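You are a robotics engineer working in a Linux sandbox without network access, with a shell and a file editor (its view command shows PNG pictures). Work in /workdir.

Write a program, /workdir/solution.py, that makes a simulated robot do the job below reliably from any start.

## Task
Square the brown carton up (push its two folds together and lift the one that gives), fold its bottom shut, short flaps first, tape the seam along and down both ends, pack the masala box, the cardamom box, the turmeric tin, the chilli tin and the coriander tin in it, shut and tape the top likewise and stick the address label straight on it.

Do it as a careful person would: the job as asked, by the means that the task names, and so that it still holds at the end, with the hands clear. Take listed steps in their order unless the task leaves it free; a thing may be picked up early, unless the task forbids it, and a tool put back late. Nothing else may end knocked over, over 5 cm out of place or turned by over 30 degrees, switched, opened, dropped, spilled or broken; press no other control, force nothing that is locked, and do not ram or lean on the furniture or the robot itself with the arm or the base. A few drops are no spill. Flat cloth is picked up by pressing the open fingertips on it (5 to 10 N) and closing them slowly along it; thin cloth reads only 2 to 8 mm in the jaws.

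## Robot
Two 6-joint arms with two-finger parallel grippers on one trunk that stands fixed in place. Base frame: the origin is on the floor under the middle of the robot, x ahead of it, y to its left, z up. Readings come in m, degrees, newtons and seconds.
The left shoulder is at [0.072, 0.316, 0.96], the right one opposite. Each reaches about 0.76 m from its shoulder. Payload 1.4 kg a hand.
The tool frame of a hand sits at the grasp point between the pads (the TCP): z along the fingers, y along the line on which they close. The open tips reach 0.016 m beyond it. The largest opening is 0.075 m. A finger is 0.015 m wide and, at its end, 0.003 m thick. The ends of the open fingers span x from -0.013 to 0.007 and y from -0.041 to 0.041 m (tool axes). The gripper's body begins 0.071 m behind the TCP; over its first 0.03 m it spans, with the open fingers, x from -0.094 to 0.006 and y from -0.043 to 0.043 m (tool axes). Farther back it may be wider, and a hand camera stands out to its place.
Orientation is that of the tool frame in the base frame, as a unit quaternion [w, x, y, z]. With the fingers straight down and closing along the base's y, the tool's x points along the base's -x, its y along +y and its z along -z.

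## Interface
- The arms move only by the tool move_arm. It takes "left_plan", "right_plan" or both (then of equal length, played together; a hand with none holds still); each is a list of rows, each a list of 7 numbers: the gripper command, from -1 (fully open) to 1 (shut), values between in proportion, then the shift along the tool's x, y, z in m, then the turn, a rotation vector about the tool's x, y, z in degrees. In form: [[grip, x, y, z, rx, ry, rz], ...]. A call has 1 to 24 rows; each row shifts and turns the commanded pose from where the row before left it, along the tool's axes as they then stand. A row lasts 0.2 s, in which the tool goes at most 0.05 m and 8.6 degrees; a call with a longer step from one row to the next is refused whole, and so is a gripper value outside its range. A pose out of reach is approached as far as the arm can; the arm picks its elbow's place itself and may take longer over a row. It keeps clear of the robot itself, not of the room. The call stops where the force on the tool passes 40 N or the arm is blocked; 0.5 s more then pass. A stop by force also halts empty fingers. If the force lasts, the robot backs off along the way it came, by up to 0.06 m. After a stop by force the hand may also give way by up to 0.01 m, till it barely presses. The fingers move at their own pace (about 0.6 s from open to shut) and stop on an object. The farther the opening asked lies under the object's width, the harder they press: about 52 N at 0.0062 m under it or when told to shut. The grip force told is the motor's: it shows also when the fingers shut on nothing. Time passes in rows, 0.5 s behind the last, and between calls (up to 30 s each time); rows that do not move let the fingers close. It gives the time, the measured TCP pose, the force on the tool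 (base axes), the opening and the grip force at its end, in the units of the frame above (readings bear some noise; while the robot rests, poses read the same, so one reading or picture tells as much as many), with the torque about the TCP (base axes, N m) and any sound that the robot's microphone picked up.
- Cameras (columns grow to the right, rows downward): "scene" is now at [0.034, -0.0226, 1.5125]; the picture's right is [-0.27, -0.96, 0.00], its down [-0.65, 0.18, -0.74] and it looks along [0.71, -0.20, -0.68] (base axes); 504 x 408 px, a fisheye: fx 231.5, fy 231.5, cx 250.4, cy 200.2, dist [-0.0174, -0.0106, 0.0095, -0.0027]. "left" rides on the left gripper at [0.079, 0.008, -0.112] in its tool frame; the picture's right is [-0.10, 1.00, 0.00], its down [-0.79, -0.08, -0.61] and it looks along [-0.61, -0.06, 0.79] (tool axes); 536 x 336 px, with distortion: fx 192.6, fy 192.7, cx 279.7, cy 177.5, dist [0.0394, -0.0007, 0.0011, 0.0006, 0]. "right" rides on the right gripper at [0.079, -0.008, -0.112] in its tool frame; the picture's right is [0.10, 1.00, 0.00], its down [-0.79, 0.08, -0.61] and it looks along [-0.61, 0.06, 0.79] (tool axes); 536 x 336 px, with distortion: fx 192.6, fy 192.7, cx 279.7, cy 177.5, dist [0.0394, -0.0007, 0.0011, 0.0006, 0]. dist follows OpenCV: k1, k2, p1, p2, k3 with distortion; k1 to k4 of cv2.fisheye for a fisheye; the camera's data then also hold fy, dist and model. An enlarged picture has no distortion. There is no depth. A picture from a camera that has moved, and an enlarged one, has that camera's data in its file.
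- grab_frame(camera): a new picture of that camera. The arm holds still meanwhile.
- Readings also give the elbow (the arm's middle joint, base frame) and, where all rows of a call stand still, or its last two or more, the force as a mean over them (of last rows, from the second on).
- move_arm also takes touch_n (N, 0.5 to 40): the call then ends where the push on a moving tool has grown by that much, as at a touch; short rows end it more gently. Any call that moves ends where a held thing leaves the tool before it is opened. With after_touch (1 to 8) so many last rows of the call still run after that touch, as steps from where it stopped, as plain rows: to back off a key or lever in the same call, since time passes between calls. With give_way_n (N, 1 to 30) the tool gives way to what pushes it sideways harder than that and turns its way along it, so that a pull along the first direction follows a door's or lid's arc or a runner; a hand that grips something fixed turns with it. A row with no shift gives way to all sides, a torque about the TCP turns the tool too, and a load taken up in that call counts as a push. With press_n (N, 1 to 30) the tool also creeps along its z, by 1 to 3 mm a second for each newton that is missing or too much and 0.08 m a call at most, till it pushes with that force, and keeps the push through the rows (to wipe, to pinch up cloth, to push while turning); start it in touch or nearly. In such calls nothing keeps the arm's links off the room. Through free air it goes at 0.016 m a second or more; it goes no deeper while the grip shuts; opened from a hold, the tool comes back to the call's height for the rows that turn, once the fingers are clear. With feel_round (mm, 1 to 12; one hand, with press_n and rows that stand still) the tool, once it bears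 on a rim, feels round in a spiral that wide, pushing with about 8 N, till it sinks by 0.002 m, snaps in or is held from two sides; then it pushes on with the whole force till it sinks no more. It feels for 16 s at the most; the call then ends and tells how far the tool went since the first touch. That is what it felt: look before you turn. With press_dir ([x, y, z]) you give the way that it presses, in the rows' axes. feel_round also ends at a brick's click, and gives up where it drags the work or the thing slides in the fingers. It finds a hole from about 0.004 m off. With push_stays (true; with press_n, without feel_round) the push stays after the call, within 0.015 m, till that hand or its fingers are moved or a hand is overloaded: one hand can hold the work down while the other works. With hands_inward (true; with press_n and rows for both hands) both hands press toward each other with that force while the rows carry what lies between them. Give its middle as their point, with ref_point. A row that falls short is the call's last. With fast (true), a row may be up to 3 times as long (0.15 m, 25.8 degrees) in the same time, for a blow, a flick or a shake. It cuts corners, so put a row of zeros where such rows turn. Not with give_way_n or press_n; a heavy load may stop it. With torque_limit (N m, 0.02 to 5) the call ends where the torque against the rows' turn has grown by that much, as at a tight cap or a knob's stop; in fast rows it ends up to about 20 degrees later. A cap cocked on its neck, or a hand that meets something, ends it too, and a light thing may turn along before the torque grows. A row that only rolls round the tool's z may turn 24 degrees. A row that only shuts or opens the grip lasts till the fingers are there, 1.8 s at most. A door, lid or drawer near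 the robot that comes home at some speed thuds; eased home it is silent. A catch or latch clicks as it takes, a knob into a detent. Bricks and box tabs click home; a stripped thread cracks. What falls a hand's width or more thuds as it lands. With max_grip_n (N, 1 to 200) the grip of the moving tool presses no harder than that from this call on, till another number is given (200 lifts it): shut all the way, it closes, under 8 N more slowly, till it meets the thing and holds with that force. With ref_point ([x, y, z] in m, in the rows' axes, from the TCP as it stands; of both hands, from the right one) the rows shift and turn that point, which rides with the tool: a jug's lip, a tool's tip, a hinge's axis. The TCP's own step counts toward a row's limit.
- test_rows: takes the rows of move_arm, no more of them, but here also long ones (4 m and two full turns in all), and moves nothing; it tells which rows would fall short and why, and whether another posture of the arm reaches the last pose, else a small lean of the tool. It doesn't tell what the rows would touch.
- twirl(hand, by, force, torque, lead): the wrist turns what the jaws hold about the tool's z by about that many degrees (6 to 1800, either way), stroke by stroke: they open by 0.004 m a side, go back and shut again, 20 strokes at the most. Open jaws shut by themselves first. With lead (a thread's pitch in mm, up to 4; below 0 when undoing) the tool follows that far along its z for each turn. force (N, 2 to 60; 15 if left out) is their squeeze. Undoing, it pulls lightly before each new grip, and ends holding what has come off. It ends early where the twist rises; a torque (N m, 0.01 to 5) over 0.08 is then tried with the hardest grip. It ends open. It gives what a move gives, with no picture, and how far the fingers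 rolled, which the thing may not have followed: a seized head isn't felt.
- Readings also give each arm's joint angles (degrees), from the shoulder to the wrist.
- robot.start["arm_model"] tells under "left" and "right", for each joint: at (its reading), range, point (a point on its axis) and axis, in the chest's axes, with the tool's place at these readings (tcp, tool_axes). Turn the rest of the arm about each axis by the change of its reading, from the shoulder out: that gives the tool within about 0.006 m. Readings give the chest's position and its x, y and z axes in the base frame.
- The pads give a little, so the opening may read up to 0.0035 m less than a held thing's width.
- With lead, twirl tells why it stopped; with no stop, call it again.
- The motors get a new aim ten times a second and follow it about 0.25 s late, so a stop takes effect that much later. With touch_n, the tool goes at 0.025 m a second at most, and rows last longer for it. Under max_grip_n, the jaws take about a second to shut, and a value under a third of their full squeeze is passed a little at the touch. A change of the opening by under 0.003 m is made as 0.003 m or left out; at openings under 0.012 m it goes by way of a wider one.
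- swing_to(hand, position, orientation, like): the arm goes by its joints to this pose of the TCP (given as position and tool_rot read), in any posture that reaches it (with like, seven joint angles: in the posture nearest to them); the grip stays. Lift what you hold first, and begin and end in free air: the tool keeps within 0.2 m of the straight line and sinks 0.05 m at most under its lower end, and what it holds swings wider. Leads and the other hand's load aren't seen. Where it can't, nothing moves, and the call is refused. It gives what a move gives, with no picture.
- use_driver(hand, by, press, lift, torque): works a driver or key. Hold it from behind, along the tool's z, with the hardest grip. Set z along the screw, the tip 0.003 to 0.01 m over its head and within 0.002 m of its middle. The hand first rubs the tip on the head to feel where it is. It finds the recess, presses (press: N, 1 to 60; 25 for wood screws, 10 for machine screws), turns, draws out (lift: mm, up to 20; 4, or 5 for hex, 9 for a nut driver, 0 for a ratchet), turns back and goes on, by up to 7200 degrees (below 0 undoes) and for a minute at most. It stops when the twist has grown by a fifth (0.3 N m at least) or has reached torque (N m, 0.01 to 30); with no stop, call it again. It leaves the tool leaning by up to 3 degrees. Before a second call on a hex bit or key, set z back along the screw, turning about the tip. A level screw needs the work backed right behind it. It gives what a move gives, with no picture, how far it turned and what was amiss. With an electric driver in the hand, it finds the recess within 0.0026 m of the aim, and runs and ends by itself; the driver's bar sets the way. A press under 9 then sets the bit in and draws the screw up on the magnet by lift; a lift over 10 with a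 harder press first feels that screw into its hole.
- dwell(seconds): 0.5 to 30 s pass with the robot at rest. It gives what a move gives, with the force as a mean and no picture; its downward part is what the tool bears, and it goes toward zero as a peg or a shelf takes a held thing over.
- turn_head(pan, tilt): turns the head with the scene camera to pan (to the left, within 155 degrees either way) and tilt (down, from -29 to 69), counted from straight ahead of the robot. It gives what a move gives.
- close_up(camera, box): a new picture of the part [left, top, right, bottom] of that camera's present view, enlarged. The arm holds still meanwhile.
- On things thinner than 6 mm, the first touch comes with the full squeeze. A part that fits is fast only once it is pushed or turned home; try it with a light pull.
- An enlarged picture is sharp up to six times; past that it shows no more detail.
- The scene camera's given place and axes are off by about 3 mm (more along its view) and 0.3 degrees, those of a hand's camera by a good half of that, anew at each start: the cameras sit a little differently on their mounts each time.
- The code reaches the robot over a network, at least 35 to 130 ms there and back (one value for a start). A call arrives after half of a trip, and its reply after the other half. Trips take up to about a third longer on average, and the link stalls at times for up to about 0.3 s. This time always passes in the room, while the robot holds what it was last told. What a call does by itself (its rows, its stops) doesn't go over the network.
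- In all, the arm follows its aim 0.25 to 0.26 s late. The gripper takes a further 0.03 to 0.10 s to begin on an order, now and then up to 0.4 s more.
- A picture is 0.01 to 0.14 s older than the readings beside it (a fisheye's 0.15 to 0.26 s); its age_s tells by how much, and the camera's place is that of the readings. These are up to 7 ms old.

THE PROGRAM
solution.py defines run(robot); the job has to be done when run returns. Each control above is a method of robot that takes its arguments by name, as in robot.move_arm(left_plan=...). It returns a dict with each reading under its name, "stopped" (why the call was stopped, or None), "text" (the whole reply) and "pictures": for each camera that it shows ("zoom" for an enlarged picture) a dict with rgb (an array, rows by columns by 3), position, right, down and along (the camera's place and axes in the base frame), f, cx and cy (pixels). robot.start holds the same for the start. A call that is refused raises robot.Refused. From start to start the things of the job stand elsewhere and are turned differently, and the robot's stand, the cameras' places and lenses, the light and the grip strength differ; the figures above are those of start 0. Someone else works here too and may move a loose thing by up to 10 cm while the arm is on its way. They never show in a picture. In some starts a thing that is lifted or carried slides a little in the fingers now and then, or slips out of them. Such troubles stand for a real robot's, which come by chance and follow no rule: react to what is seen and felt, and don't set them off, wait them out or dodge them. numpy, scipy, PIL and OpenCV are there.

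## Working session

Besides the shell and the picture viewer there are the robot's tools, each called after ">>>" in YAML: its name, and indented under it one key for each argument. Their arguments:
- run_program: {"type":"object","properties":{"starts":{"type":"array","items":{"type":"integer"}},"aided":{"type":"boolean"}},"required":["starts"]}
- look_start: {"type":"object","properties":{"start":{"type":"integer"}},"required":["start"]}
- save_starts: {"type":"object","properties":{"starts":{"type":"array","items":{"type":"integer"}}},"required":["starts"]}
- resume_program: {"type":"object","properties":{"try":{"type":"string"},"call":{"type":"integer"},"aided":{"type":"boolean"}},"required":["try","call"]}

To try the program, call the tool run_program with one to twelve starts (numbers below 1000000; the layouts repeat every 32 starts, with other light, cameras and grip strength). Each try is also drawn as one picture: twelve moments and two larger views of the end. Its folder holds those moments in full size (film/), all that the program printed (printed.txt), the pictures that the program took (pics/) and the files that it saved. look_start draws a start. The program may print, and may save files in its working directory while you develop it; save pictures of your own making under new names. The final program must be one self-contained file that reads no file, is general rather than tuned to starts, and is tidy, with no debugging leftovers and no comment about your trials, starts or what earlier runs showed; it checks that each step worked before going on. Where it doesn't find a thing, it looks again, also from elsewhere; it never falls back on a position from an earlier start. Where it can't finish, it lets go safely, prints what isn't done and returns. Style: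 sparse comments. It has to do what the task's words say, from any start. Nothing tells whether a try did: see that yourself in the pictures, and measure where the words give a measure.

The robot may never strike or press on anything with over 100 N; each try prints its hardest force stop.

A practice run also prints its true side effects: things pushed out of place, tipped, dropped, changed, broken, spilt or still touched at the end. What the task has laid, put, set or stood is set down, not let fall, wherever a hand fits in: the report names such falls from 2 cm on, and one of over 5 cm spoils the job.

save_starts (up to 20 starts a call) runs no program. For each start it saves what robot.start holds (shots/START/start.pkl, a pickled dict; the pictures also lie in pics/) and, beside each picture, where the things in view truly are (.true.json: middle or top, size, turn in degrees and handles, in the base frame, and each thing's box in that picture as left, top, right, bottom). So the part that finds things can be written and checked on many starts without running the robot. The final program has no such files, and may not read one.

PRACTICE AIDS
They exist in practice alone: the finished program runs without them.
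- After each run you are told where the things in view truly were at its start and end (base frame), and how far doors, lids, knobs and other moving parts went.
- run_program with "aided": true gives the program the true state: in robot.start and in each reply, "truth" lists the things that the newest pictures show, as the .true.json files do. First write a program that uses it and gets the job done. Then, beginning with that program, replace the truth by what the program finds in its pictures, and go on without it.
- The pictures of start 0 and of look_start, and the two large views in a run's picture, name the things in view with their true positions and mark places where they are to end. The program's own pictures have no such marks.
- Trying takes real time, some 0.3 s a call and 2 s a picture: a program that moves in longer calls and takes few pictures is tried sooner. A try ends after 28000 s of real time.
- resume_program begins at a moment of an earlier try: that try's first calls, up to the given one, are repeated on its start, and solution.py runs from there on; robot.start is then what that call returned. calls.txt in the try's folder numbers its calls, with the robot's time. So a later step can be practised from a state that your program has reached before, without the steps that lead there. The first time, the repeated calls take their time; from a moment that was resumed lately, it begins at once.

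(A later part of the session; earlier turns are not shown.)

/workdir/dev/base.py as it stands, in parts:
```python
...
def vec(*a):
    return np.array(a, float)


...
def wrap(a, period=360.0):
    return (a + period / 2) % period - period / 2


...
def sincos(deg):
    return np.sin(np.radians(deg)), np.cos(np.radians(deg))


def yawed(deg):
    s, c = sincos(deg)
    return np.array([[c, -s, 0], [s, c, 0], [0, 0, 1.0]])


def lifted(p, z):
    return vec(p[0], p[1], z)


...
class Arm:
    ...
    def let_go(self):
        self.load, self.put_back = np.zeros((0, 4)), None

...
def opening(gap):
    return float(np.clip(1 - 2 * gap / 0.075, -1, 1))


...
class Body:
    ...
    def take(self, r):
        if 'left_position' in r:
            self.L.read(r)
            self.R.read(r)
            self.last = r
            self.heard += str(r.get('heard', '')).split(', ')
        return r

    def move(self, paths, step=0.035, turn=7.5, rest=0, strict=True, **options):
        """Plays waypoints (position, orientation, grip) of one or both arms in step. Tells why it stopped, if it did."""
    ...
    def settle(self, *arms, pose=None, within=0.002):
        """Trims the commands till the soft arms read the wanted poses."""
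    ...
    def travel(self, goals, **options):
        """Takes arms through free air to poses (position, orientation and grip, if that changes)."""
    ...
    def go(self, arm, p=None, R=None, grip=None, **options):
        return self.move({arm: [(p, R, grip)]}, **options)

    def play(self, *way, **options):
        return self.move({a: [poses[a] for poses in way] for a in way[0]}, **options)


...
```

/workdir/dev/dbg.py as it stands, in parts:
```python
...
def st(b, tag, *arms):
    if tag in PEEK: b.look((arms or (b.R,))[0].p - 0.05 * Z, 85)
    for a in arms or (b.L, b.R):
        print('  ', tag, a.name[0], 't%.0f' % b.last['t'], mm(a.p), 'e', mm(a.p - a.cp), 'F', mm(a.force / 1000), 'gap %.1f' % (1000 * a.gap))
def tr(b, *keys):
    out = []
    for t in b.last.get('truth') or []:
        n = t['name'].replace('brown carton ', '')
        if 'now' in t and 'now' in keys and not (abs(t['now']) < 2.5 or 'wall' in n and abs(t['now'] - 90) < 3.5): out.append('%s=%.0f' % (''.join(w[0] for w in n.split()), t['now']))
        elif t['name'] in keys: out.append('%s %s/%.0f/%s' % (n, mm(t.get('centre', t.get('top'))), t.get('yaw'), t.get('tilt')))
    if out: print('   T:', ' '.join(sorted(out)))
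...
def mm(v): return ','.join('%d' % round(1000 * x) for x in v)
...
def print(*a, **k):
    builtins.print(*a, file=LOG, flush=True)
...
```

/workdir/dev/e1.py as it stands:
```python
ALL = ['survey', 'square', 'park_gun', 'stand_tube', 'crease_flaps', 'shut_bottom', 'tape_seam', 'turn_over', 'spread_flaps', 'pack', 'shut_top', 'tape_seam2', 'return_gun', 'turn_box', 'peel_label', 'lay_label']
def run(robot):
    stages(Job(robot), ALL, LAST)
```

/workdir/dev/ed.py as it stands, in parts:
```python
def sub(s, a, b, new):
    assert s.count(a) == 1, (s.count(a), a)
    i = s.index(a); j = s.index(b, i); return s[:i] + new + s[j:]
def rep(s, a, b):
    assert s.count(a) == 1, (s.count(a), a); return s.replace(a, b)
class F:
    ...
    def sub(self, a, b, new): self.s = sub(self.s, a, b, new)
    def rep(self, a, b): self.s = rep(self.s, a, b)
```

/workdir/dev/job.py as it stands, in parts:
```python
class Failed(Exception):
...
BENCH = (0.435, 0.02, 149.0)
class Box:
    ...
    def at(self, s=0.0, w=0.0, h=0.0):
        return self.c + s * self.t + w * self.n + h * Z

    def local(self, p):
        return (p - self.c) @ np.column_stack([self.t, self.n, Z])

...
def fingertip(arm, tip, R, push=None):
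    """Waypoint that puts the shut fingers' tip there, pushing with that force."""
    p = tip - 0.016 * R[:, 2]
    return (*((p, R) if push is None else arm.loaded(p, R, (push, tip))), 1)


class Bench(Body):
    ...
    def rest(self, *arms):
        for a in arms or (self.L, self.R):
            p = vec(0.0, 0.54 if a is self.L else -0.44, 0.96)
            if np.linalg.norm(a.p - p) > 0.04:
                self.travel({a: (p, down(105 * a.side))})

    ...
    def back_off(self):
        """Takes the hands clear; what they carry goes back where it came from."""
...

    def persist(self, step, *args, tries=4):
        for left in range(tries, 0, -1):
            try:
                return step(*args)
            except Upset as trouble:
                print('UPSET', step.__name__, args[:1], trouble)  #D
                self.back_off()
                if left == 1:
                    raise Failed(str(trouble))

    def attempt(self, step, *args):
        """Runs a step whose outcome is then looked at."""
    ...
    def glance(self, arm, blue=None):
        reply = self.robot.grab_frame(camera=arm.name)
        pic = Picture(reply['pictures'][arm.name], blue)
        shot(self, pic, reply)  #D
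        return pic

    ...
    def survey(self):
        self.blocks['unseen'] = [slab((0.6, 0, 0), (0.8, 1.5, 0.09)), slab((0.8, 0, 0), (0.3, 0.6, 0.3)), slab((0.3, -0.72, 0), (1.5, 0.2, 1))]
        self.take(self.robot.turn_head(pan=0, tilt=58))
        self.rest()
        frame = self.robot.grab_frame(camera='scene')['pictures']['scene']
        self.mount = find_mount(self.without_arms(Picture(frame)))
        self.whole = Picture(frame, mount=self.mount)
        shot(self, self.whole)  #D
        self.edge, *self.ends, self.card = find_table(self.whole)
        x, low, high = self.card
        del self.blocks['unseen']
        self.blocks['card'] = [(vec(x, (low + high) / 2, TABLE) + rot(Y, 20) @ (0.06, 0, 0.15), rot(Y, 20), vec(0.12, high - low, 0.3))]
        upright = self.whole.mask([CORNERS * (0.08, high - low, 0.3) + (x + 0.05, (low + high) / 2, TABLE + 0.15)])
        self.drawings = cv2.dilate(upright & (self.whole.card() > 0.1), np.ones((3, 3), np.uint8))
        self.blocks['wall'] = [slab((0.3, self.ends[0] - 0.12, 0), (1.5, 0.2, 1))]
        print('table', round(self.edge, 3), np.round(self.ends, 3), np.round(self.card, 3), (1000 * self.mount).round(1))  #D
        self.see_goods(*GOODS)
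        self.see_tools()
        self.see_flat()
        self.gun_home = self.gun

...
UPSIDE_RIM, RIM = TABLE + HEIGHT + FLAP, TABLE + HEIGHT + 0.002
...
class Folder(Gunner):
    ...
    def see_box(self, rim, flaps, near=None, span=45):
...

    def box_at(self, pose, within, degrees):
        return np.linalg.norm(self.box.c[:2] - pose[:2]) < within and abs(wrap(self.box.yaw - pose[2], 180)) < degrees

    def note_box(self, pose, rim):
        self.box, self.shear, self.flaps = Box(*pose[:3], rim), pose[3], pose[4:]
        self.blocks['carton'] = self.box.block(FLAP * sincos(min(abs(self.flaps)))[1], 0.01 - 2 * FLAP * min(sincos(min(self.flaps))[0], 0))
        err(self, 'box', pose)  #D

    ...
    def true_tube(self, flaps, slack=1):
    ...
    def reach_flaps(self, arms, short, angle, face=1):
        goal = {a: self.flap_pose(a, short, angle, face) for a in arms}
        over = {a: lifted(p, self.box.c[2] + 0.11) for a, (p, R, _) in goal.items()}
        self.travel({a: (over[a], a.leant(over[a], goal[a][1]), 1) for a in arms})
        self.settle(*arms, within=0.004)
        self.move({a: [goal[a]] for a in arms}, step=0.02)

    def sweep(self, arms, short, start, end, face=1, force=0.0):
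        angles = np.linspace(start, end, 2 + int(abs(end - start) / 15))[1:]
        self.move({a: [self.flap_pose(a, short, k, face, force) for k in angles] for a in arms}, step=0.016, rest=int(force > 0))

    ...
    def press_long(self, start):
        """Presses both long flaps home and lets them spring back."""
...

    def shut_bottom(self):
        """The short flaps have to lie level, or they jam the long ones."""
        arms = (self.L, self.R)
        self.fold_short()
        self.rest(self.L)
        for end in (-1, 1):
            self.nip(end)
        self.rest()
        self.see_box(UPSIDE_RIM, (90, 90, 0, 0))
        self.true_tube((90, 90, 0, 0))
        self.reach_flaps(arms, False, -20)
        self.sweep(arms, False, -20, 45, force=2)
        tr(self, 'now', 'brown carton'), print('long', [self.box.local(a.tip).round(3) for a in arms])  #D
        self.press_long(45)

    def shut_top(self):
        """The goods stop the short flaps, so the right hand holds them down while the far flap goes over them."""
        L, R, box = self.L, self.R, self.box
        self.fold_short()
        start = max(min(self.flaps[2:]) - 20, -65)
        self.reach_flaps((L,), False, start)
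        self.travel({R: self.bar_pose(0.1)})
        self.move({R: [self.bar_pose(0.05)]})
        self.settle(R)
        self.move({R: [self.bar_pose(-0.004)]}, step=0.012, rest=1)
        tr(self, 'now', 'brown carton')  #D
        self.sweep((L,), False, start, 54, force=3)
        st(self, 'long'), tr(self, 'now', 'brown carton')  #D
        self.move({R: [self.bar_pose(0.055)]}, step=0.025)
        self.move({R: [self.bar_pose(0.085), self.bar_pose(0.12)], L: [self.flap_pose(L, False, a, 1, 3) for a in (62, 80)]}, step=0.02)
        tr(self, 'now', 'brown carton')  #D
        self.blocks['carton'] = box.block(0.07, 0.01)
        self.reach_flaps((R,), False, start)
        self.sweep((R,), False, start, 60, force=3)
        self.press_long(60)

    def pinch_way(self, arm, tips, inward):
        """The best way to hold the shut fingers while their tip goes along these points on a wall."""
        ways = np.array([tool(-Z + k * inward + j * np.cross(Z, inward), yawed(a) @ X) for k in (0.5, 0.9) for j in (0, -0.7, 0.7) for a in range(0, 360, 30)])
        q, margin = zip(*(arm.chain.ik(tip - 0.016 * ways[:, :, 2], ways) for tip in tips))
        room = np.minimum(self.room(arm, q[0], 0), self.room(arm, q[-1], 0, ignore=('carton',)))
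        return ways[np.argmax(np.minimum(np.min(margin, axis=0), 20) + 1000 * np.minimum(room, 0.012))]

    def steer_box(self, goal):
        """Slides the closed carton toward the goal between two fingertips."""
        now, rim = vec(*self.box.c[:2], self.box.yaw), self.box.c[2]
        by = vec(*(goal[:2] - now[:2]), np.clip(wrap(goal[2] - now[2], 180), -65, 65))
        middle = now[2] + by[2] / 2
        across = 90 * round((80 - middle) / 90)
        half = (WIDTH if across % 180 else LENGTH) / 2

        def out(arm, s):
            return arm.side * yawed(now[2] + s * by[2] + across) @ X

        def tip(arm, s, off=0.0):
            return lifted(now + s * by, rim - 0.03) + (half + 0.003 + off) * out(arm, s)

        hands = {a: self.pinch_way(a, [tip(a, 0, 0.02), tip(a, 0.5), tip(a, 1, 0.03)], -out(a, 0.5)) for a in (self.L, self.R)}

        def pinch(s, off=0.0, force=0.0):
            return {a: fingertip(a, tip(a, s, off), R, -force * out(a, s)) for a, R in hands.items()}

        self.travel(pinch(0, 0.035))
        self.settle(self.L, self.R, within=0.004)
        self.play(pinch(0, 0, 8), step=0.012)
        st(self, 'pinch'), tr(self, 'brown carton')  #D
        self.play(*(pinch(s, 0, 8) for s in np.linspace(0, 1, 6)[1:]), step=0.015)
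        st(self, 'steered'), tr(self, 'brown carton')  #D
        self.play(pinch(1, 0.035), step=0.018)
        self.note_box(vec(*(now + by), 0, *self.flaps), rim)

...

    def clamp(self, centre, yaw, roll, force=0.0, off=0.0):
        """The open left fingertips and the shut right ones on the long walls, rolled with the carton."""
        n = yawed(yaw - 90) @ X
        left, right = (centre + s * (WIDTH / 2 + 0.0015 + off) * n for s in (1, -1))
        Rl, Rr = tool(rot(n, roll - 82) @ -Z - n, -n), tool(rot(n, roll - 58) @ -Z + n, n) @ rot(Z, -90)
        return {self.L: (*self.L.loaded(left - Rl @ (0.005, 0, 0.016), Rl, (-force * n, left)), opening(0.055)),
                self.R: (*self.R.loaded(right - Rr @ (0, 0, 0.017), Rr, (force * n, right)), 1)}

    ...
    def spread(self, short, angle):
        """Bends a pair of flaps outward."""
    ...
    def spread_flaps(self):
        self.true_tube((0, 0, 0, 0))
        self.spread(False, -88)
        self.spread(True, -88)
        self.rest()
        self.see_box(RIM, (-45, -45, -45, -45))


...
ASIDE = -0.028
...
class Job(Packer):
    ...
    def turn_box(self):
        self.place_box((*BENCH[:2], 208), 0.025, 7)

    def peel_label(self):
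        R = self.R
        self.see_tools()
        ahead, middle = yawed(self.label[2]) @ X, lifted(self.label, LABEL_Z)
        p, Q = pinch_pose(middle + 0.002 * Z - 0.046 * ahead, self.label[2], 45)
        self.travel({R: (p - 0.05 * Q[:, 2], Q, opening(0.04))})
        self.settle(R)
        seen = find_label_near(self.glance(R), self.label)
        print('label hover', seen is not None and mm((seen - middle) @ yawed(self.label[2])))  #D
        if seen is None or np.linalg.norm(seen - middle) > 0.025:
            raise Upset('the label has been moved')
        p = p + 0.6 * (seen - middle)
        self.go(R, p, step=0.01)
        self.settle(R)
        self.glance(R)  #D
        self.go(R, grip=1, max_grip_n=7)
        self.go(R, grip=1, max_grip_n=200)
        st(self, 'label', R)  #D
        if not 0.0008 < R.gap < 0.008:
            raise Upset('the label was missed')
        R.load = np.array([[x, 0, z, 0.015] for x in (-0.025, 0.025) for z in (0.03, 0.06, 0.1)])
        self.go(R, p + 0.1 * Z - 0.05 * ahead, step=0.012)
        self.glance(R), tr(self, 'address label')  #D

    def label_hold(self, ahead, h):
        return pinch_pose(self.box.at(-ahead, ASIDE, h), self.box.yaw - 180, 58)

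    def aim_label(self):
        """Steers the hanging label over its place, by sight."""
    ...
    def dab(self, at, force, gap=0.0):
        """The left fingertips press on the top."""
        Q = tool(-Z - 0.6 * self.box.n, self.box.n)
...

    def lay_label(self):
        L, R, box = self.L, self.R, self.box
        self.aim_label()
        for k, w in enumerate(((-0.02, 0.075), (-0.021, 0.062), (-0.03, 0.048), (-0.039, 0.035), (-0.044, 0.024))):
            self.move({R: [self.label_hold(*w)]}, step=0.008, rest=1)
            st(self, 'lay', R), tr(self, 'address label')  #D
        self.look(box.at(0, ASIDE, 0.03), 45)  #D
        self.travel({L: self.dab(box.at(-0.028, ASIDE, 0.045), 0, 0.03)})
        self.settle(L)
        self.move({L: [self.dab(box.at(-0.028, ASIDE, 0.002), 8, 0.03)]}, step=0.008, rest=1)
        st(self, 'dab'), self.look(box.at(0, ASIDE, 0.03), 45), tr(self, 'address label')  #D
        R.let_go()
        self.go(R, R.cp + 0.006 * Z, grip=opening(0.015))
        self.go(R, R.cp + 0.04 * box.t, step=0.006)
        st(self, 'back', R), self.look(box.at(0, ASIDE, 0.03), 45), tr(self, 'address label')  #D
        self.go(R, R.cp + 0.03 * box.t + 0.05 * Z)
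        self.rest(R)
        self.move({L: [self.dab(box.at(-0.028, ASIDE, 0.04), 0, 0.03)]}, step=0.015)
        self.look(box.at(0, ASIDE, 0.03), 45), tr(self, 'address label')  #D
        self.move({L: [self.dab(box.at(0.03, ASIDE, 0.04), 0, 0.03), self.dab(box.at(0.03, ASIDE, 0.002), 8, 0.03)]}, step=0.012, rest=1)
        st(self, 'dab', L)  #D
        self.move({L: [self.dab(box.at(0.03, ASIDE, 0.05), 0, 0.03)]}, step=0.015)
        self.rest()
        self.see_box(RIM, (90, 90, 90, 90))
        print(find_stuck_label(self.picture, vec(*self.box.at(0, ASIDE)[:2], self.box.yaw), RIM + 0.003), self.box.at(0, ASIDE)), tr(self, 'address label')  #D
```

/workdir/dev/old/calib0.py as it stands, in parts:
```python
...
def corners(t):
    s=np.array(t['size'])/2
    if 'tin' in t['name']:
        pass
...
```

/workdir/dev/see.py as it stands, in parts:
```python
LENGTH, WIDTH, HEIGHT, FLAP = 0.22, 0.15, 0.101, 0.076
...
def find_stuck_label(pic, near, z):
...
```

```bash
cd /workdir/dev; cp job.py old/job_c10.py; cp base.py old/base_c10.py; cp see.py old/see_c10.py
cat > /tmp/p1.py <<'EOF'
from ed import *
with F('job.py') as f:
    f.sub("    def steer_box(self, goal):", "    def clamp(self", '''    def steer_box(self, goal, on_the_spot):
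        """Slides the closed carton toward the goal between two fingertips. To turn it on the spot, they push near opposite corners."""
        now, rim = vec(*self.box.c[:2], self.box.yaw), self.box.c[2]
        by = vec(*(goal[:2] - now[:2]) * (not on_the_spot), np.clip(wrap(goal[2] - now[2], 180), -65, 65))
        across = 90 if on_the_spot else 90 * round((80 - now[2] - by[2] / 2) / 90)
        across += 180 * (sincos(now[2] + by[2] / 2 + across + 30)[0] < 0)
        half, lever, squeeze = (WIDTH if across % 180 else LENGTH) / 2, 0.075 * np.sign(by[2]) * on_the_spot, 2 if on_the_spot else 8

        def out(arm, s):
            return arm.side * yawed(now[2] + s * by[2] + across) @ X

        def tip(arm, s, off=0.0):
            return lifted(now + s * by, rim - 0.03) + (half + 0.003 + off) * out(arm, s) + lever * np.cross(Z, out(arm, s))

        hands = {a: self.pinch_way(a, [tip(a, 0, 0.02), tip(a, 0.5), tip(a, 1, 0.03)], -out(a, 0.5)) for a in (self.L, self.R)}

        def pinch(s, off=0.0, force=0.0):
            return {a: fingertip(a, tip(a, s, off), R, -force * out(a, s)) for a, R in hands.items()}

        self.travel(pinch(0, 0.035))
        self.settle(self.L, self.R, within=0.004)
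        self.play(pinch(0, 0, squeeze), step=0.012)
        st(self, 'pinch'), tr(self, 'brown carton')  #D
        self.play(*(pinch(s, 0, squeeze) for s in np.linspace(0, 1, 6)[1:]), step=0.012, rest=1)
        st(self, 'steered'), tr(self, 'brown carton')  #D
        self.play(pinch(1, 0.035), step=0.018)
        self.note_box(vec(*(now + by), 0, *self.flaps), rim)

    def place_box(self, goal, within, degrees):
        for _ in range(6):
            if self.box_at(goal, within, degrees):
                return
            flaps = self.flaps
            self.attempt(self.steer_box, np.array(goal), self.box_at(goal, within, 90))
            self.see_box(self.box.c[2], flaps, (*self.box.c[:2], goal[2]), 90)
        if not self.box_at(goal, 1.6 * within, 1.6 * degrees):
            raise Failed('the carton could not be slid into its place')

''')
    f.rep("        self.place_box((*BENCH[:2], 208), 0.025, 7)", "        self.place_box((*BENCH[:2], 208), 0.03, 7)")
    f.rep("        self.glance(R)  #D\n        self.go(R, grip=1, max_grip_n=7)", "        self.go(R, grip=1, max_grip_n=7)")
    i = f.s.index("    def lay_label(self):")
    f.s = f.s[:i] + '''    def press_label(self, s, w):
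        over = self.dab(self.box.at(s, w, 0.045), 0, 0.03)
        self.travel({self.L: over})
        self.settle(self.L)
        self.move({self.L: [self.dab(self.box.at(s, w, 0.002), 8, 0.03)]}, step=0.008, rest=1)
        st(self, 'dab', self.L)  #D
        return over

    def lay_label(self):
        """The free end lands first and the left hand presses it on; then the right hand lets go."""
        L, R, box = self.L, self.R, self.box
        self.aim_label()
        for way in ((-0.02, 0.075), (-0.021, 0.062), (-0.03, 0.048), (-0.039, 0.035), (-0.044, 0.024)):
            self.move({R: [self.label_hold(*way)]}, step=0.008, rest=1)
        over = self.press_label(-0.028, ASIDE)
        R.let_go()
        self.go(R, R.cp + 0.006 * Z, grip=opening(0.015))
        self.go(R, R.cp + 0.04 * box.t, step=0.006)
        self.go(R, R.cp + 0.03 * box.t + 0.05 * Z)
        self.rest(R)
        self.move({L: [over]}, step=0.015)

    def see_label(self):
        self.rest()
        self.see_box(RIM, (90, 90, 90, 90))
        pose, fits = find_stuck_label(self.picture, vec(*self.box.at(0, ASIDE)[:2], self.box.yaw), RIM + 0.003)
        s, w, _ = self.box.local(pose)
        print('label', mm((s, w)), round(wrap(pose[2] - self.box.yaw, 180), 1), round(fits, 2)), tr(self, 'address label', 'brown carton')  #D
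        if fits < 0.6:
            raise Failed('the label is not on the carton')
        return s, w, wrap(pose[2] - self.box.yaw, 180)

    def stick_label(self):
        self.persist(self.lay_label, done=lambda: not len(self.R.load))
        s, w, _ = self.see_label()
        self.persist(lambda: [self.move({self.L: [self.press_label(s + d, w)]}, step=0.015) for d in (0.038, 0, -0.038)])
        if abs(self.see_label()[2]) > 8:
            raise Failed('the label is askew')
'''
    f.rep('''    def persist(self, step, *args, tries=4):
        for left in range(tries, 0, -1):
            try:
                return step(*args)
            except Upset as trouble:
                print('UPSET', step.__name__, args[:1], trouble)  #D
                self.back_off()
                if left == 1:
                    raise Failed(str(trouble))
''', '''    def persist(self, step, *args, done=lambda: False):
        for left in (3, 2, 1, 0):
            try:
                return step(*args)
            except Upset as trouble:
                print('UPSET', step.__name__, args[:1], trouble)  #D
                self.back_off()
                if done():
                    return None
                if not left:
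                    raise Failed(str(trouble))
''')
    f.rep("    def peel_label(self):\n        R = self.R\n", "    def take_label(self):\n        self.persist(self.peel_label, done=lambda: len(self.R.load))\n\n    def peel_label(self):\n        R = self.R\n")
    f.rep("        self.glance(R), tr(self, 'address label')  #D\n", "")
EOF
cat ed.py; python3 /tmp/p1.py; sed -i "s/'peel_label', 'lay_label'/'take_label', 'stick_label'/" e1.py; ./upto stick_label
```

```text
def sub(s, a, b, new):
    assert s.count(a) == 1, (s.count(a), a)
    i = s.index(a); j = s.index(b, i); return s[:i] + new + s[j:]
def rep(s, a, b):
    assert s.count(a) == 1, (s.count(a), a); return s.replace(a, b)
class F:
    def __init__(self, name): self.name = name
    def __enter__(self): self.s = open(self.name).read(); return self
    def __exit__(self, t, *a):
        if t is None: open(self.name, 'w').write(self.s)
    def sub(self, a, b, new): self.s = sub(self.s, a, b, new)
    def rep(self, a, b): self.s = rep(self.s, a, b)Traceback (most recent call last):
  File "/tmp/p1.py", line 1, in <module>
    from ed import *
ModuleNotFoundError: No module named 'ed'
```

>>> resume_program:
  try: "094_start67"
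  call: 619
  aided: true

```text
start 67: the program crashed; ended at 1199 s after 0 calls; force stops 8, the hardest at 74 N; side effects: spice carton back bottom is still touched; spice carton front bottom is still touched; masala box was dropped, not set down; picture: runs/095_start67/film.png
truly, at the start (base frame, m): brown carton middle [0.424, 0.126, 0.742], turned -91.0 degrees; masala box middle [0.315, 0.299, 0.758], turned -98.0 degrees; brown carton inside top [0.379, 0.127, 0.818], turned -91.0 degrees; cardamom box middle [0.584, 0.362, 0.758], turned 14.0 degrees; turmeric tin middle [0.396, 0.35, 0.76], turned -86.0 degrees; chilli tin middle [0.507, 0.467, 0.76], turned 75.0 degrees; coriander tin middle [0.622, 0.484, 0.76], turned -100.0 degrees; address label middle [0.494, -0.416, 0.815], turned -95.0 degrees; brown carton back bottom flap middle [0.332, -0.022, 0.751], turned to 0.0 degrees (shut 90.0, open 0.0); brown carton back wall middle [0.421, -0.024, 0.751], turned to 178.0 degrees (shut 90.0, open 0.0); brown carton front bottom flap middle [0.335, 0.128, 0.742], turned to 0.0 degrees (shut 90.0, open 0.0); brown carton left bottom flap middle [0.34, 0.163, 0.748], turned to 0.0 degrees (shut 90.0, open 0.0); brown carton left wall middle [0.425, 0.161, 0.748], turned to 2.0 degrees (shut 90.0, open 0.0); brown carton back top flap middle [0.51, -0.026, 0.751], turned to 0.0 degrees (shut 90.0, open 0.0); brown carton front top flap middle [0.513, 0.124, 0.742], turned to 0.0 degrees (shut 90.0, open 0.0); brown carton left top flap middle [0.509, 0.159, 0.748], turned to 0.0 degrees (shut 90.0, open 0.0)
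truly, at the end (base frame, m): masala box middle [0.415, 0.321, 0.758], turned 179.0 degrees; brown carton inside top [0.08, 0.023, 0.864], turned -46.0 degrees; cardamom box middle [0.584, 0.362, 0.758], turned 14.0 degrees; turmeric tin middle [0.397, 0.464, 0.76], turned -69.0 degrees; chilli tin middle [0.507, 0.467, 0.76], turned 75.0 degrees; coriander tin middle [0.622, 0.484, 0.76], turned -100.0 degrees; address label middle [0.493, -0.416, 0.815], turned -95.0 degrees; brown carton right top flap middle [0.173, -0.074, 0.985], turned to -40.2 degrees (shut 90.0, open 0.0); brown carton right wall middle [0.156, -0.055, 0.909], turned to 92.3 degrees (shut 90.0, open 0.0); red tape gun middle [0.361, -0.276, 0.769], turned -40.0 degrees; brown carton back top flap middle [0.023, -0.025, 0.997], turned to 4.3 degrees (shut 90.0, open 0.0); brown carton right bottom flap middle [0.131, -0.027, 0.864], turned to 92.5 degrees (shut 90.0, open 0.0); brown carton front top flap middle [0.116, 0.057, 0.987], turned to 44.8 degrees (shut 90.0, open 0.0); brown carton back bottom flap middle [0.049, 0.0, 0.858], turned to 89.7 degrees (shut 90.0, open 0.0); label feeder middle [0.519, -0.418, 0.777], turned -95.0 degrees; brown carton front bottom flap middle [0.108, 0.05, 0.858], turned to 89.7 degrees (shut 90.0, open 0.0)
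truly, parts that move: brown carton back bottom flap turns from 90 (shut) to 0 (open) degrees: 0 at the start, 0 to 90.5 on the way, 89.7 at the end; brown carton back wall turns from 90 (shut) to 0 (open) degrees: 178 at the start, 87.5 to 178 on the way, 87.7 at the end; brown carton front bottom flap turns from 90 (shut) to 0 (open) degrees: 0 at the start, 0 to 90.5 on the way, 89.7 at the end; brown carton left bottom flap turns from 90 (shut) to 0 (open) degrees: 0 at the start, 0 to 97.9 on the way, 94.5 at the end; brown carton left wall turns from 90 (shut) to 0 (open) degrees: 2 at the start, 2 to 2 on the way, 2 at the end; brown carton back top flap turns from 90 (shut) to 0 (open) degrees: 0 at the start, -70.4 to 17.9 on the way, 4.3 at the end; brown carton front top flap turns from 90 (shut) to 0 (open) degrees: 0 at the start, -65.1 to 81.3 on the way, 44.8 at the end; brown carton left top flap turns from 90 (shut) to 0 (open) degrees: 0 at the start, 0 to 0 on the way, 0 at the end
Traceback (most recent call last):
  File "solution.py", line 2179, in run
    stages(Job(robot), ALL, LAST)
    ~~~~~~^^^^^^^^^^^^^^^^^^^^^^^
  File "solution.py", line 2172, in stages
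    try: getattr(b, name.rstrip('0123456789'))()
         ~~~~~~~^^^^^^^^^^^^^^^^^^^^^^^^^^^^^^
AttributeError: 'Job' object has no attribute 'take_label'. Did you mean: 'aim_label'?
```

```bash
cd /workdir/dev; export PYTHONPATH=/workdir/dev; python3 /tmp/p1.py && ./upto stick_label; ls /workdir/runs/*/mark_*return_gun* /workdir/runs/*/mark_*tape_seam2* 2>/dev/null | tail -20
```

```text
/workdir/runs/084_start56/mark_543_tape_seam2.pkl
/workdir/runs/084_start56/mark_559_return_gun.pkl
/workdir/runs/094_start67/mark_603_tape_seam2.pkl
/workdir/runs/094_start67/mark_619_return_gun.pkl
```

```bash
cd /workdir/dev; export PYTHONPATH=/workdir/dev
cat > /tmp/p2.py <<'EOF'
from ed import *
with F('job.py') as f:
    f.rep('''    def persist(self, step, *args, done=lambda: False):
''', '''    def persist(self, step, *args, review=lambda: False):
        """Repeats a step that is upset, unless the review then finds it done."""
''')
    f.rep("                if done():\n                    return None\n", "                if review():\n                    return None\n")
    f.rep("done=lambda: not len(self.R.load)", "review=lambda: not len(self.R.load)")
    f.rep("done=lambda: len(self.R.load)", "review=lambda: len(self.R.load)")
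    f.rep('''        self.take(self.robot.turn_head(pan=0, tilt=58))
        self.rest()
''', '''        self.take(self.robot.turn_head(pan=0, tilt=58))
        self.persist(self.rest)
''')
    f.rep('''    def box_at(self, pose''', '''    def on_box(self, step, *args):
        self.persist(step, *args, review=lambda: self.see_box(self.box.c[2], self.flaps, BENCH, 90))

    def box_at(self, pose''')
    f.sub('''    def shut_bottom(self):''', '''        start = max(min(self.flaps[2:]) - 20, -65)''', '''    def fold_long(self):
        arms = (self.L, self.R)
        self.reach_flaps(arms, False, -20)
        self.sweep(arms, False, -20, 45, force=2)
        tr(self, 'now', 'brown carton'), print('long', [self.box.local(a.tip).round(3) for a in arms])  #D
        self.press_long(45)

    def shut_bottom(self):
        """The short flaps have to lie level, or they jam the long ones."""
        self.on_box(self.fold_short)
        self.on_box(self.rest, self.L)
        for end in (-1, 1):
            self.on_box(self.nip, end)
        self.on_box(self.rest)
        self.see_box(UPSIDE_RIM, (90, 90, 0, 0))
        self.true_tube((90, 90, 0, 0))
        self.on_box(self.fold_long)

    def shut_top(self):
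        self.on_box(self.fold_short)
        self.on_box(self.fold_long_over)

    def fold_long_over(self):
        """The goods stop the short flaps, so the right hand holds them down while the far flap goes over them."""
        L, R, box = self.L, self.R, self.box
''')
    f.rep('''        self.spread(False, -88)
        self.spread(True, -88)
        self.rest()
''', '''        for short in (False, True):
            self.on_box(self.spread, short, -88)
        self.on_box(self.rest)
''')
    f.s += '''
    def give_up(self):
        for last in (self.back_off, *(partial(self.set_down_here, a) for a in (self.L, self.R) if len(a.load)), self.rest):
            with suppress(Failed, Upset, self.robot.Refused):
                last()
'''
EOF
python3 /tmp/p2.py && ./upto stick_label
```

```text
(no output)
```

>>> run_program:
  starts: [96,97,98,99]
  aided: true

```text
start 96: the program ran to its end; ended at 1219 s after 587 calls; force stops 4, the hardest at 48 N; side effects: none; picture: runs/096_start96/film.png
truly, at the start (base frame, m): masala box middle [0.46, 0.426, 0.758], turned 59.0 degrees; brown carton inside top [0.485, 0.128, 0.818], turned -104.0 degrees; cardamom box middle [0.586, 0.473, 0.758], turned -104.0 degrees; turmeric tin middle [0.677, 0.32, 0.76], turned 44.0 degrees; chilli tin middle [0.341, 0.356, 0.76], turned -115.0 degrees; coriander tin middle [0.684, 0.105, 0.76], turned -145.0 degrees; address label middle [0.406, -0.443, 0.815], turned -112.0 degrees; brown carton right bottom flap middle [0.401, -0.041, 0.744], turned to -0.0 degrees (shut 90.0, open 0.0); brown carton back bottom flap middle [0.406, -0.006, 0.751], turned to 0.0 degrees (shut 90.0, open 0.0); brown carton back wall middle [0.492, -0.028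, 0.751], turned to 178.0 degrees (shut 90.0, open 0.0); brown carton front bottom flap middle [0.442, 0.139, 0.742], turned to 0.0 degrees (shut 90.0, open 0.0); brown carton left bottom flap middle [0.455, 0.172, 0.748], turned to 0.0 degrees (shut 90.0, open 0.0); brown carton back top flap middle [0.579, -0.049, 0.751], turned to 0.0 degrees (shut 90.0, open 0.0); brown carton left wall middle [0.537, 0.152, 0.748], turned to 2.0 degrees (shut 90.0, open 0.0); red tape gun middle [0.539, -0.281, 0.769], turned 2.0 degrees; brown carton front top flap middle [0.615, 0.096, 0.742], turned to 0.0 degrees (shut 90.0, open 0.0)
truly, at the end (base frame, m): brown carton middle [0.467, 0.065, 0.792], turned -32.0 degrees; masala box middle [0.464, -0.062, 0.765], turned -32.0 degrees; brown carton inside top [0.426, 0.0, 0.748], turned -32.0 degrees; cardamom box middle [0.493, 0.0, 0.765], turned 143.0 degrees; turmeric tin middle [0.361, 0.021, 0.768], turned -1.0 degrees; chilli tin middle [0.357, 0.373, 0.76], turned -91.0 degrees; coriander tin middle [0.373, 0.455, 0.76], turned -99.0 degrees; address label middle [0.406, -0.443, 0.815], turned -112.0 degrees
truly, parts that move: brown carton right bottom flap turns from 90 (shut) to 0 (open) degrees: -0 at the start, -3.3 to 172 on the way, 89.9 at the end; brown carton back bottom flap turns from 90 (shut) to 0 (open) degrees: 0 at the start, -12.6 to 90.6 on the way, 90.2 at the end; brown carton back wall turns from 90 (shut) to 0 (open) degrees: 178 at the start, 45 to 178 on the way, 92.6 at the end; brown carton front bottom flap turns from 90 (shut) to 0 (open) degrees: 0 at the start, -6.2 to 90.5 on the way, 90.2 at the end; brown carton left bottom flap turns from 90 (shut) to 0 (open) degrees: 0 at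 the start, 0 to 172 on the way, 89.9 at the end; brown carton back top flap turns from 90 (shut) to 0 (open) degrees: 0 at the start, -78.3 to 4.8 on the way, -37.6 at the end; brown carton left wall turns from 90 (shut) to 0 (open) degrees: 2 at the start, 2 to 135 on the way, 87.4 at the end; brown carton front top flap turns from 90 (shut) to 0 (open) degrees: 0 at the start, -79.9 to 7.8 on the way, -39.4 at the end
FAILED pack the chilli tin is not in the carton

start 97: the program ran to its end; ended at 856 s after 371 calls; force stops 0; side effects: none; picture: runs/096_start97/film.png
truly, at the start (base frame, m): brown carton middle [0.354, 0.114, 0.742], turned -67.0 degrees; masala box middle [0.6, 0.451, 0.758], turned 135.0 degrees; brown carton inside top [0.312, 0.096, 0.818], turned -67.0 degrees; cardamom box middle [0.317, 0.455, 0.758], turned -159.0 degrees; turmeric tin middle [0.444, 0.369, 0.76], turned 114.0 degrees; chilli tin middle [0.361, 0.55, 0.76], turned -108.0 degrees; coriander tin middle [0.413, 0.284, 0.76], turned -9.0 degrees; address label middle [0.345, -0.41, 0.815], turned -82.0 degrees; label feeder middle [0.37, -0.406, 0.777], turned -82.0 degrees; red tape gun middle [0.438, -0.231, 0.769], turned 2.0 degrees; brown carton right bottom flap middle [0.347, -0.09, 0.744], turned to -0.0 degrees (shut 90.0, open 0.0); brown carton left top flap middle [0.418, 0.179, 0.748], turned to 0.0 degrees (shut 90.0, open 0.0); brown carton left wall middle [0.34, 0.146, 0.748], turned to 2.0 degrees (shut 90.0, open 0.0); brown carton back bottom flap middle [0.33, -0.059, 0.751], turned to 0.0 degrees (shut 90.0, open 0.0); brown carton left bottom flap middle [0.262, 0.113, 0.748], turned to 0.0 degrees (shut 90.0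, open 0.0); brown carton front top flap middle [0.435, 0.148, 0.742], turned to 0.0 degrees (shut 90.0, open 0.0)
truly, at the end (base frame, m): brown carton middle [0.464, -0.052, 0.792], turned -9.0 degrees; masala box middle [0.6, 0.451, 0.758], turned 135.0 degrees; brown carton inside top [0.452, -0.127, 0.748], turned -9.0 degrees; cardamom box middle [0.317, 0.455, 0.758], turned -159.0 degrees; turmeric tin middle [0.442, 0.458, 0.76], turned 126.0 degrees; chilli tin middle [0.361, 0.55, 0.76], turned -108.0 degrees; coriander tin middle [0.281, 0.598, 0.76], turned 49.0 degrees; address label middle [0.345, -0.41, 0.815], turned -82.0 degrees; label feeder middle [0.37, -0.406, 0.777], turned -82.0 degrees
truly, parts that move: brown carton right bottom flap turns from 90 (shut) to 0 (open) degrees: -0 at the start, -2.2 to 172 on the way, 93.2 at the end; brown carton left top flap turns from 90 (shut) to 0 (open) degrees: 0 at the start, 0 to 1.4 on the way, 0.8 at the end; brown carton left wall turns from 90 (shut) to 0 (open) degrees: 2 at the start, 2 to 110.5 on the way, 87.5 at the end; brown carton back bottom flap turns from 90 (shut) to 0 (open) degrees: 0 at the start, -18.5 to 90.5 on the way, 90.3 at the end; brown carton left bottom flap turns from 90 (shut) to 0 (open) degrees: 0 at the start, 0 to 172 on the way, 92.3 at the end; brown carton front top flap turns from 90 (shut) to 0 (open) degrees: 0 at the start, -1.5 to 11.9 on the way, 1.3 at the end; brown carton right wall turns from 90 (shut) to 0 (open) degrees: 2 at the start, 2 to 135 on the way, 87.5 at the end; brown carton back wall turns from 90 (shut) to 0 (open) degrees: 178 at the start, 45 to 178 on the way, 92.5 at the end
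FAILED turn_over the carton could not be tipped over

start 98: the program ran to its end; ended at 834 s after 403 calls; force stops 0; side effects: none; picture: runs/096_start98/film.png
truly, at the start (base frame, m): masala box middle [0.378, 0.426, 0.758], turned -6.0 degrees; brown carton inside top [0.456, 0.168, 0.818], turned -120.0 degrees; cardamom box middle [0.659, 0.379, 0.758], turned -106.0 degrees; turmeric tin middle [0.619, 0.585, 0.76], turned 94.0 degrees; chilli tin middle [0.512, 0.554, 0.76], turned -97.0 degrees; coriander tin middle [0.548, 0.383, 0.76], turned 50.0 degrees; address label middle [0.397, -0.371, 0.815], turned -89.0 degrees; label feeder middle [0.423, -0.37, 0.777], turned -89.0 degrees; red tape gun middle [0.488, -0.181, 0.769], turned 2.0 degrees; brown carton right top flap middle [0.477, -0.057, 0.744], turned to -0.0 degrees (shut 90.0, open 0.0); brown carton right wall middle [0.403, -0.016, 0.744], turned to 2.0 degrees (shut 90.0, open 0.0); brown carton back top flap middle [0.498, -0.029, 0.751], turned to 0.0 degrees (shut 90.0, open 0.0); brown carton right bottom flap middle [0.33, 0.027, 0.744], turned to -0.0 degrees (shut 90.0, open 0.0); brown carton back wall middle [0.421, 0.015, 0.751], turned to 178.0 degrees (shut 90.0, open 0.0)
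truly, at the end (base frame, m): brown carton middle [0.488, 0.082, 0.866], turned 144.0 degrees; masala box middle [0.421, 0.582, 0.758], turned 35.0 degrees; cardamom box middle [0.659, 0.379, 0.758], turned -106.0 degrees; turmeric tin middle [0.619, 0.585, 0.76], turned 94.0 degrees; chilli tin middle [0.512, 0.554, 0.76], turned -97.0 degrees; coriander tin middle [0.329, 0.609, 0.76], turned 14.0 degrees; address label middle [0.397, -0.371, 0.815], turned -89.0 degrees
truly, parts that move: brown carton right top flap turns from 90 (shut) to 0 (open) degrees: -0 at the start, -0 to 0.7 on the way, 0.7 at the end; brown carton right wall turns from 90 (shut) to 0 (open) degrees: 2 at the start, 2 to 135 on the way, 87.4 at the end; brown carton back top flap turns from 90 (shut) to 0 (open) degrees: 0 at the start, -2.5 to 1.9 on the way, 1.2 at the end; brown carton right bottom flap turns from 90 (shut) to 0 (open) degrees: -0 at the start, -1.7 to 172 on the way, 94.6 at the end; brown carton back wall turns from 90 (shut) to 0 (open) degrees: 178 at the start, 45 to 178 on the way, 92.6 at the end; brown carton left bottom flap turns from 90 (shut) to 0 (open) degrees: 0 at the start, 0 to 172 on the way, 95.1 at the end; brown carton front bottom flap turns from 90 (shut) to 0 (open) degrees: 0 at the start, -3.8 to 90.4 on the way, 45.9 at the end; brown carton left wall turns from 90 (shut) to 0 (open) degrees: 2 at the start, 2 to 111.2 on the way, 87.4 at the end
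FAILED tape_seam the seam is not taped

start 99: the program ran to its end; ended at 1430 s after 714 calls; force stops 0; side effects: none; picture: runs/096_start99/film.png
truly, at the start (base frame, m): brown carton middle [0.424, 0.126, 0.742], turned -91.0 degrees; masala box middle [0.315, 0.299, 0.758], turned -98.0 degrees; brown carton inside top [0.379, 0.127, 0.818], turned -91.0 degrees; cardamom box middle [0.584, 0.362, 0.758], turned 14.0 degrees; turmeric tin middle [0.396, 0.35, 0.76], turned -86.0 degrees; chilli tin middle [0.507, 0.467, 0.76], turned 75.0 degrees; coriander tin middle [0.622, 0.484, 0.76], turned -100.0 degrees; address label middle [0.494, -0.416, 0.815], turned -95.0 degrees; brown carton back bottom flap middle [0.332, -0.022, 0.751], turned to 0.0 degrees (shut 90.0, open 0.0); brown carton back wall middle [0.421, -0.024, 0.751], turned to 178.0 degrees (shut 90.0, open 0.0); brown carton front bottom flap middle [0.335, 0.128, 0.742], turned to 0.0 degrees (shut 90.0, open 0.0); brown carton left bottom flap middle [0.34, 0.163, 0.748], turned to 0.0 degrees (shut 90.0, open 0.0); brown carton left wall middle [0.425, 0.161, 0.748], turned to 2.0 degrees (shut 90.0, open 0.0); brown carton back top flap middle [0.51, -0.026, 0.751], turned to 0.0 degrees (shut 90.0, open 0.0); brown carton front top flap middle [0.513, 0.124, 0.742], turned to 0.0 degrees (shut 90.0, open 0.0); brown carton left top flap middle [0.509, 0.159, 0.748], turned to 0.0 degrees (shut 90.0, open 0.0)
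truly, at the end (base frame, m): brown carton middle [0.402, 0.104, 0.792], turned 22.0 degrees; coriander tin middle [0.411, 0.029, 0.766], turned -95.0 degrees; address label middle [0.442, 0.007, 0.845], turned -68.0 degrees
truly, parts that move: brown carton back bottom flap turns from 90 (shut) to 0 (open) degrees: 0 at the start, -16.7 to 90.5 on the way, 90 at the end; brown carton back wall turns from 90 (shut) to 0 (open) degrees: 178 at the start, 45 to 178 on the way, 92.6 at the end; brown carton front bottom flap turns from 90 (shut) to 0 (open) degrees: 0 at the start, -4.8 to 90.5 on the way, 90 at the end; brown carton left bottom flap turns from 90 (shut) to 0 (open) degrees: 0 at the start, 0 to 172 on the way, 89.7 at the end; brown carton left wall turns from 90 (shut) to 0 (open) degrees: 2 at the start, 2 to 102.9 on the way, 87.4 at the end; brown carton back top flap turns from 90 (shut) to 0 (open) degrees: 0 at the start, -71.2 to 90.3 on the way, 90.2 at the end; brown carton front top flap turns from 90 (shut) to 0 (open) degrees: 0 at the start, -66.8 to 90.3 on the way, 90.2 at the end; brown carton left top flap turns from 90 (shut) to 0 (open) degrees: 0 at the start, -79 to 120.6 on the way, 89.9 at the end
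```

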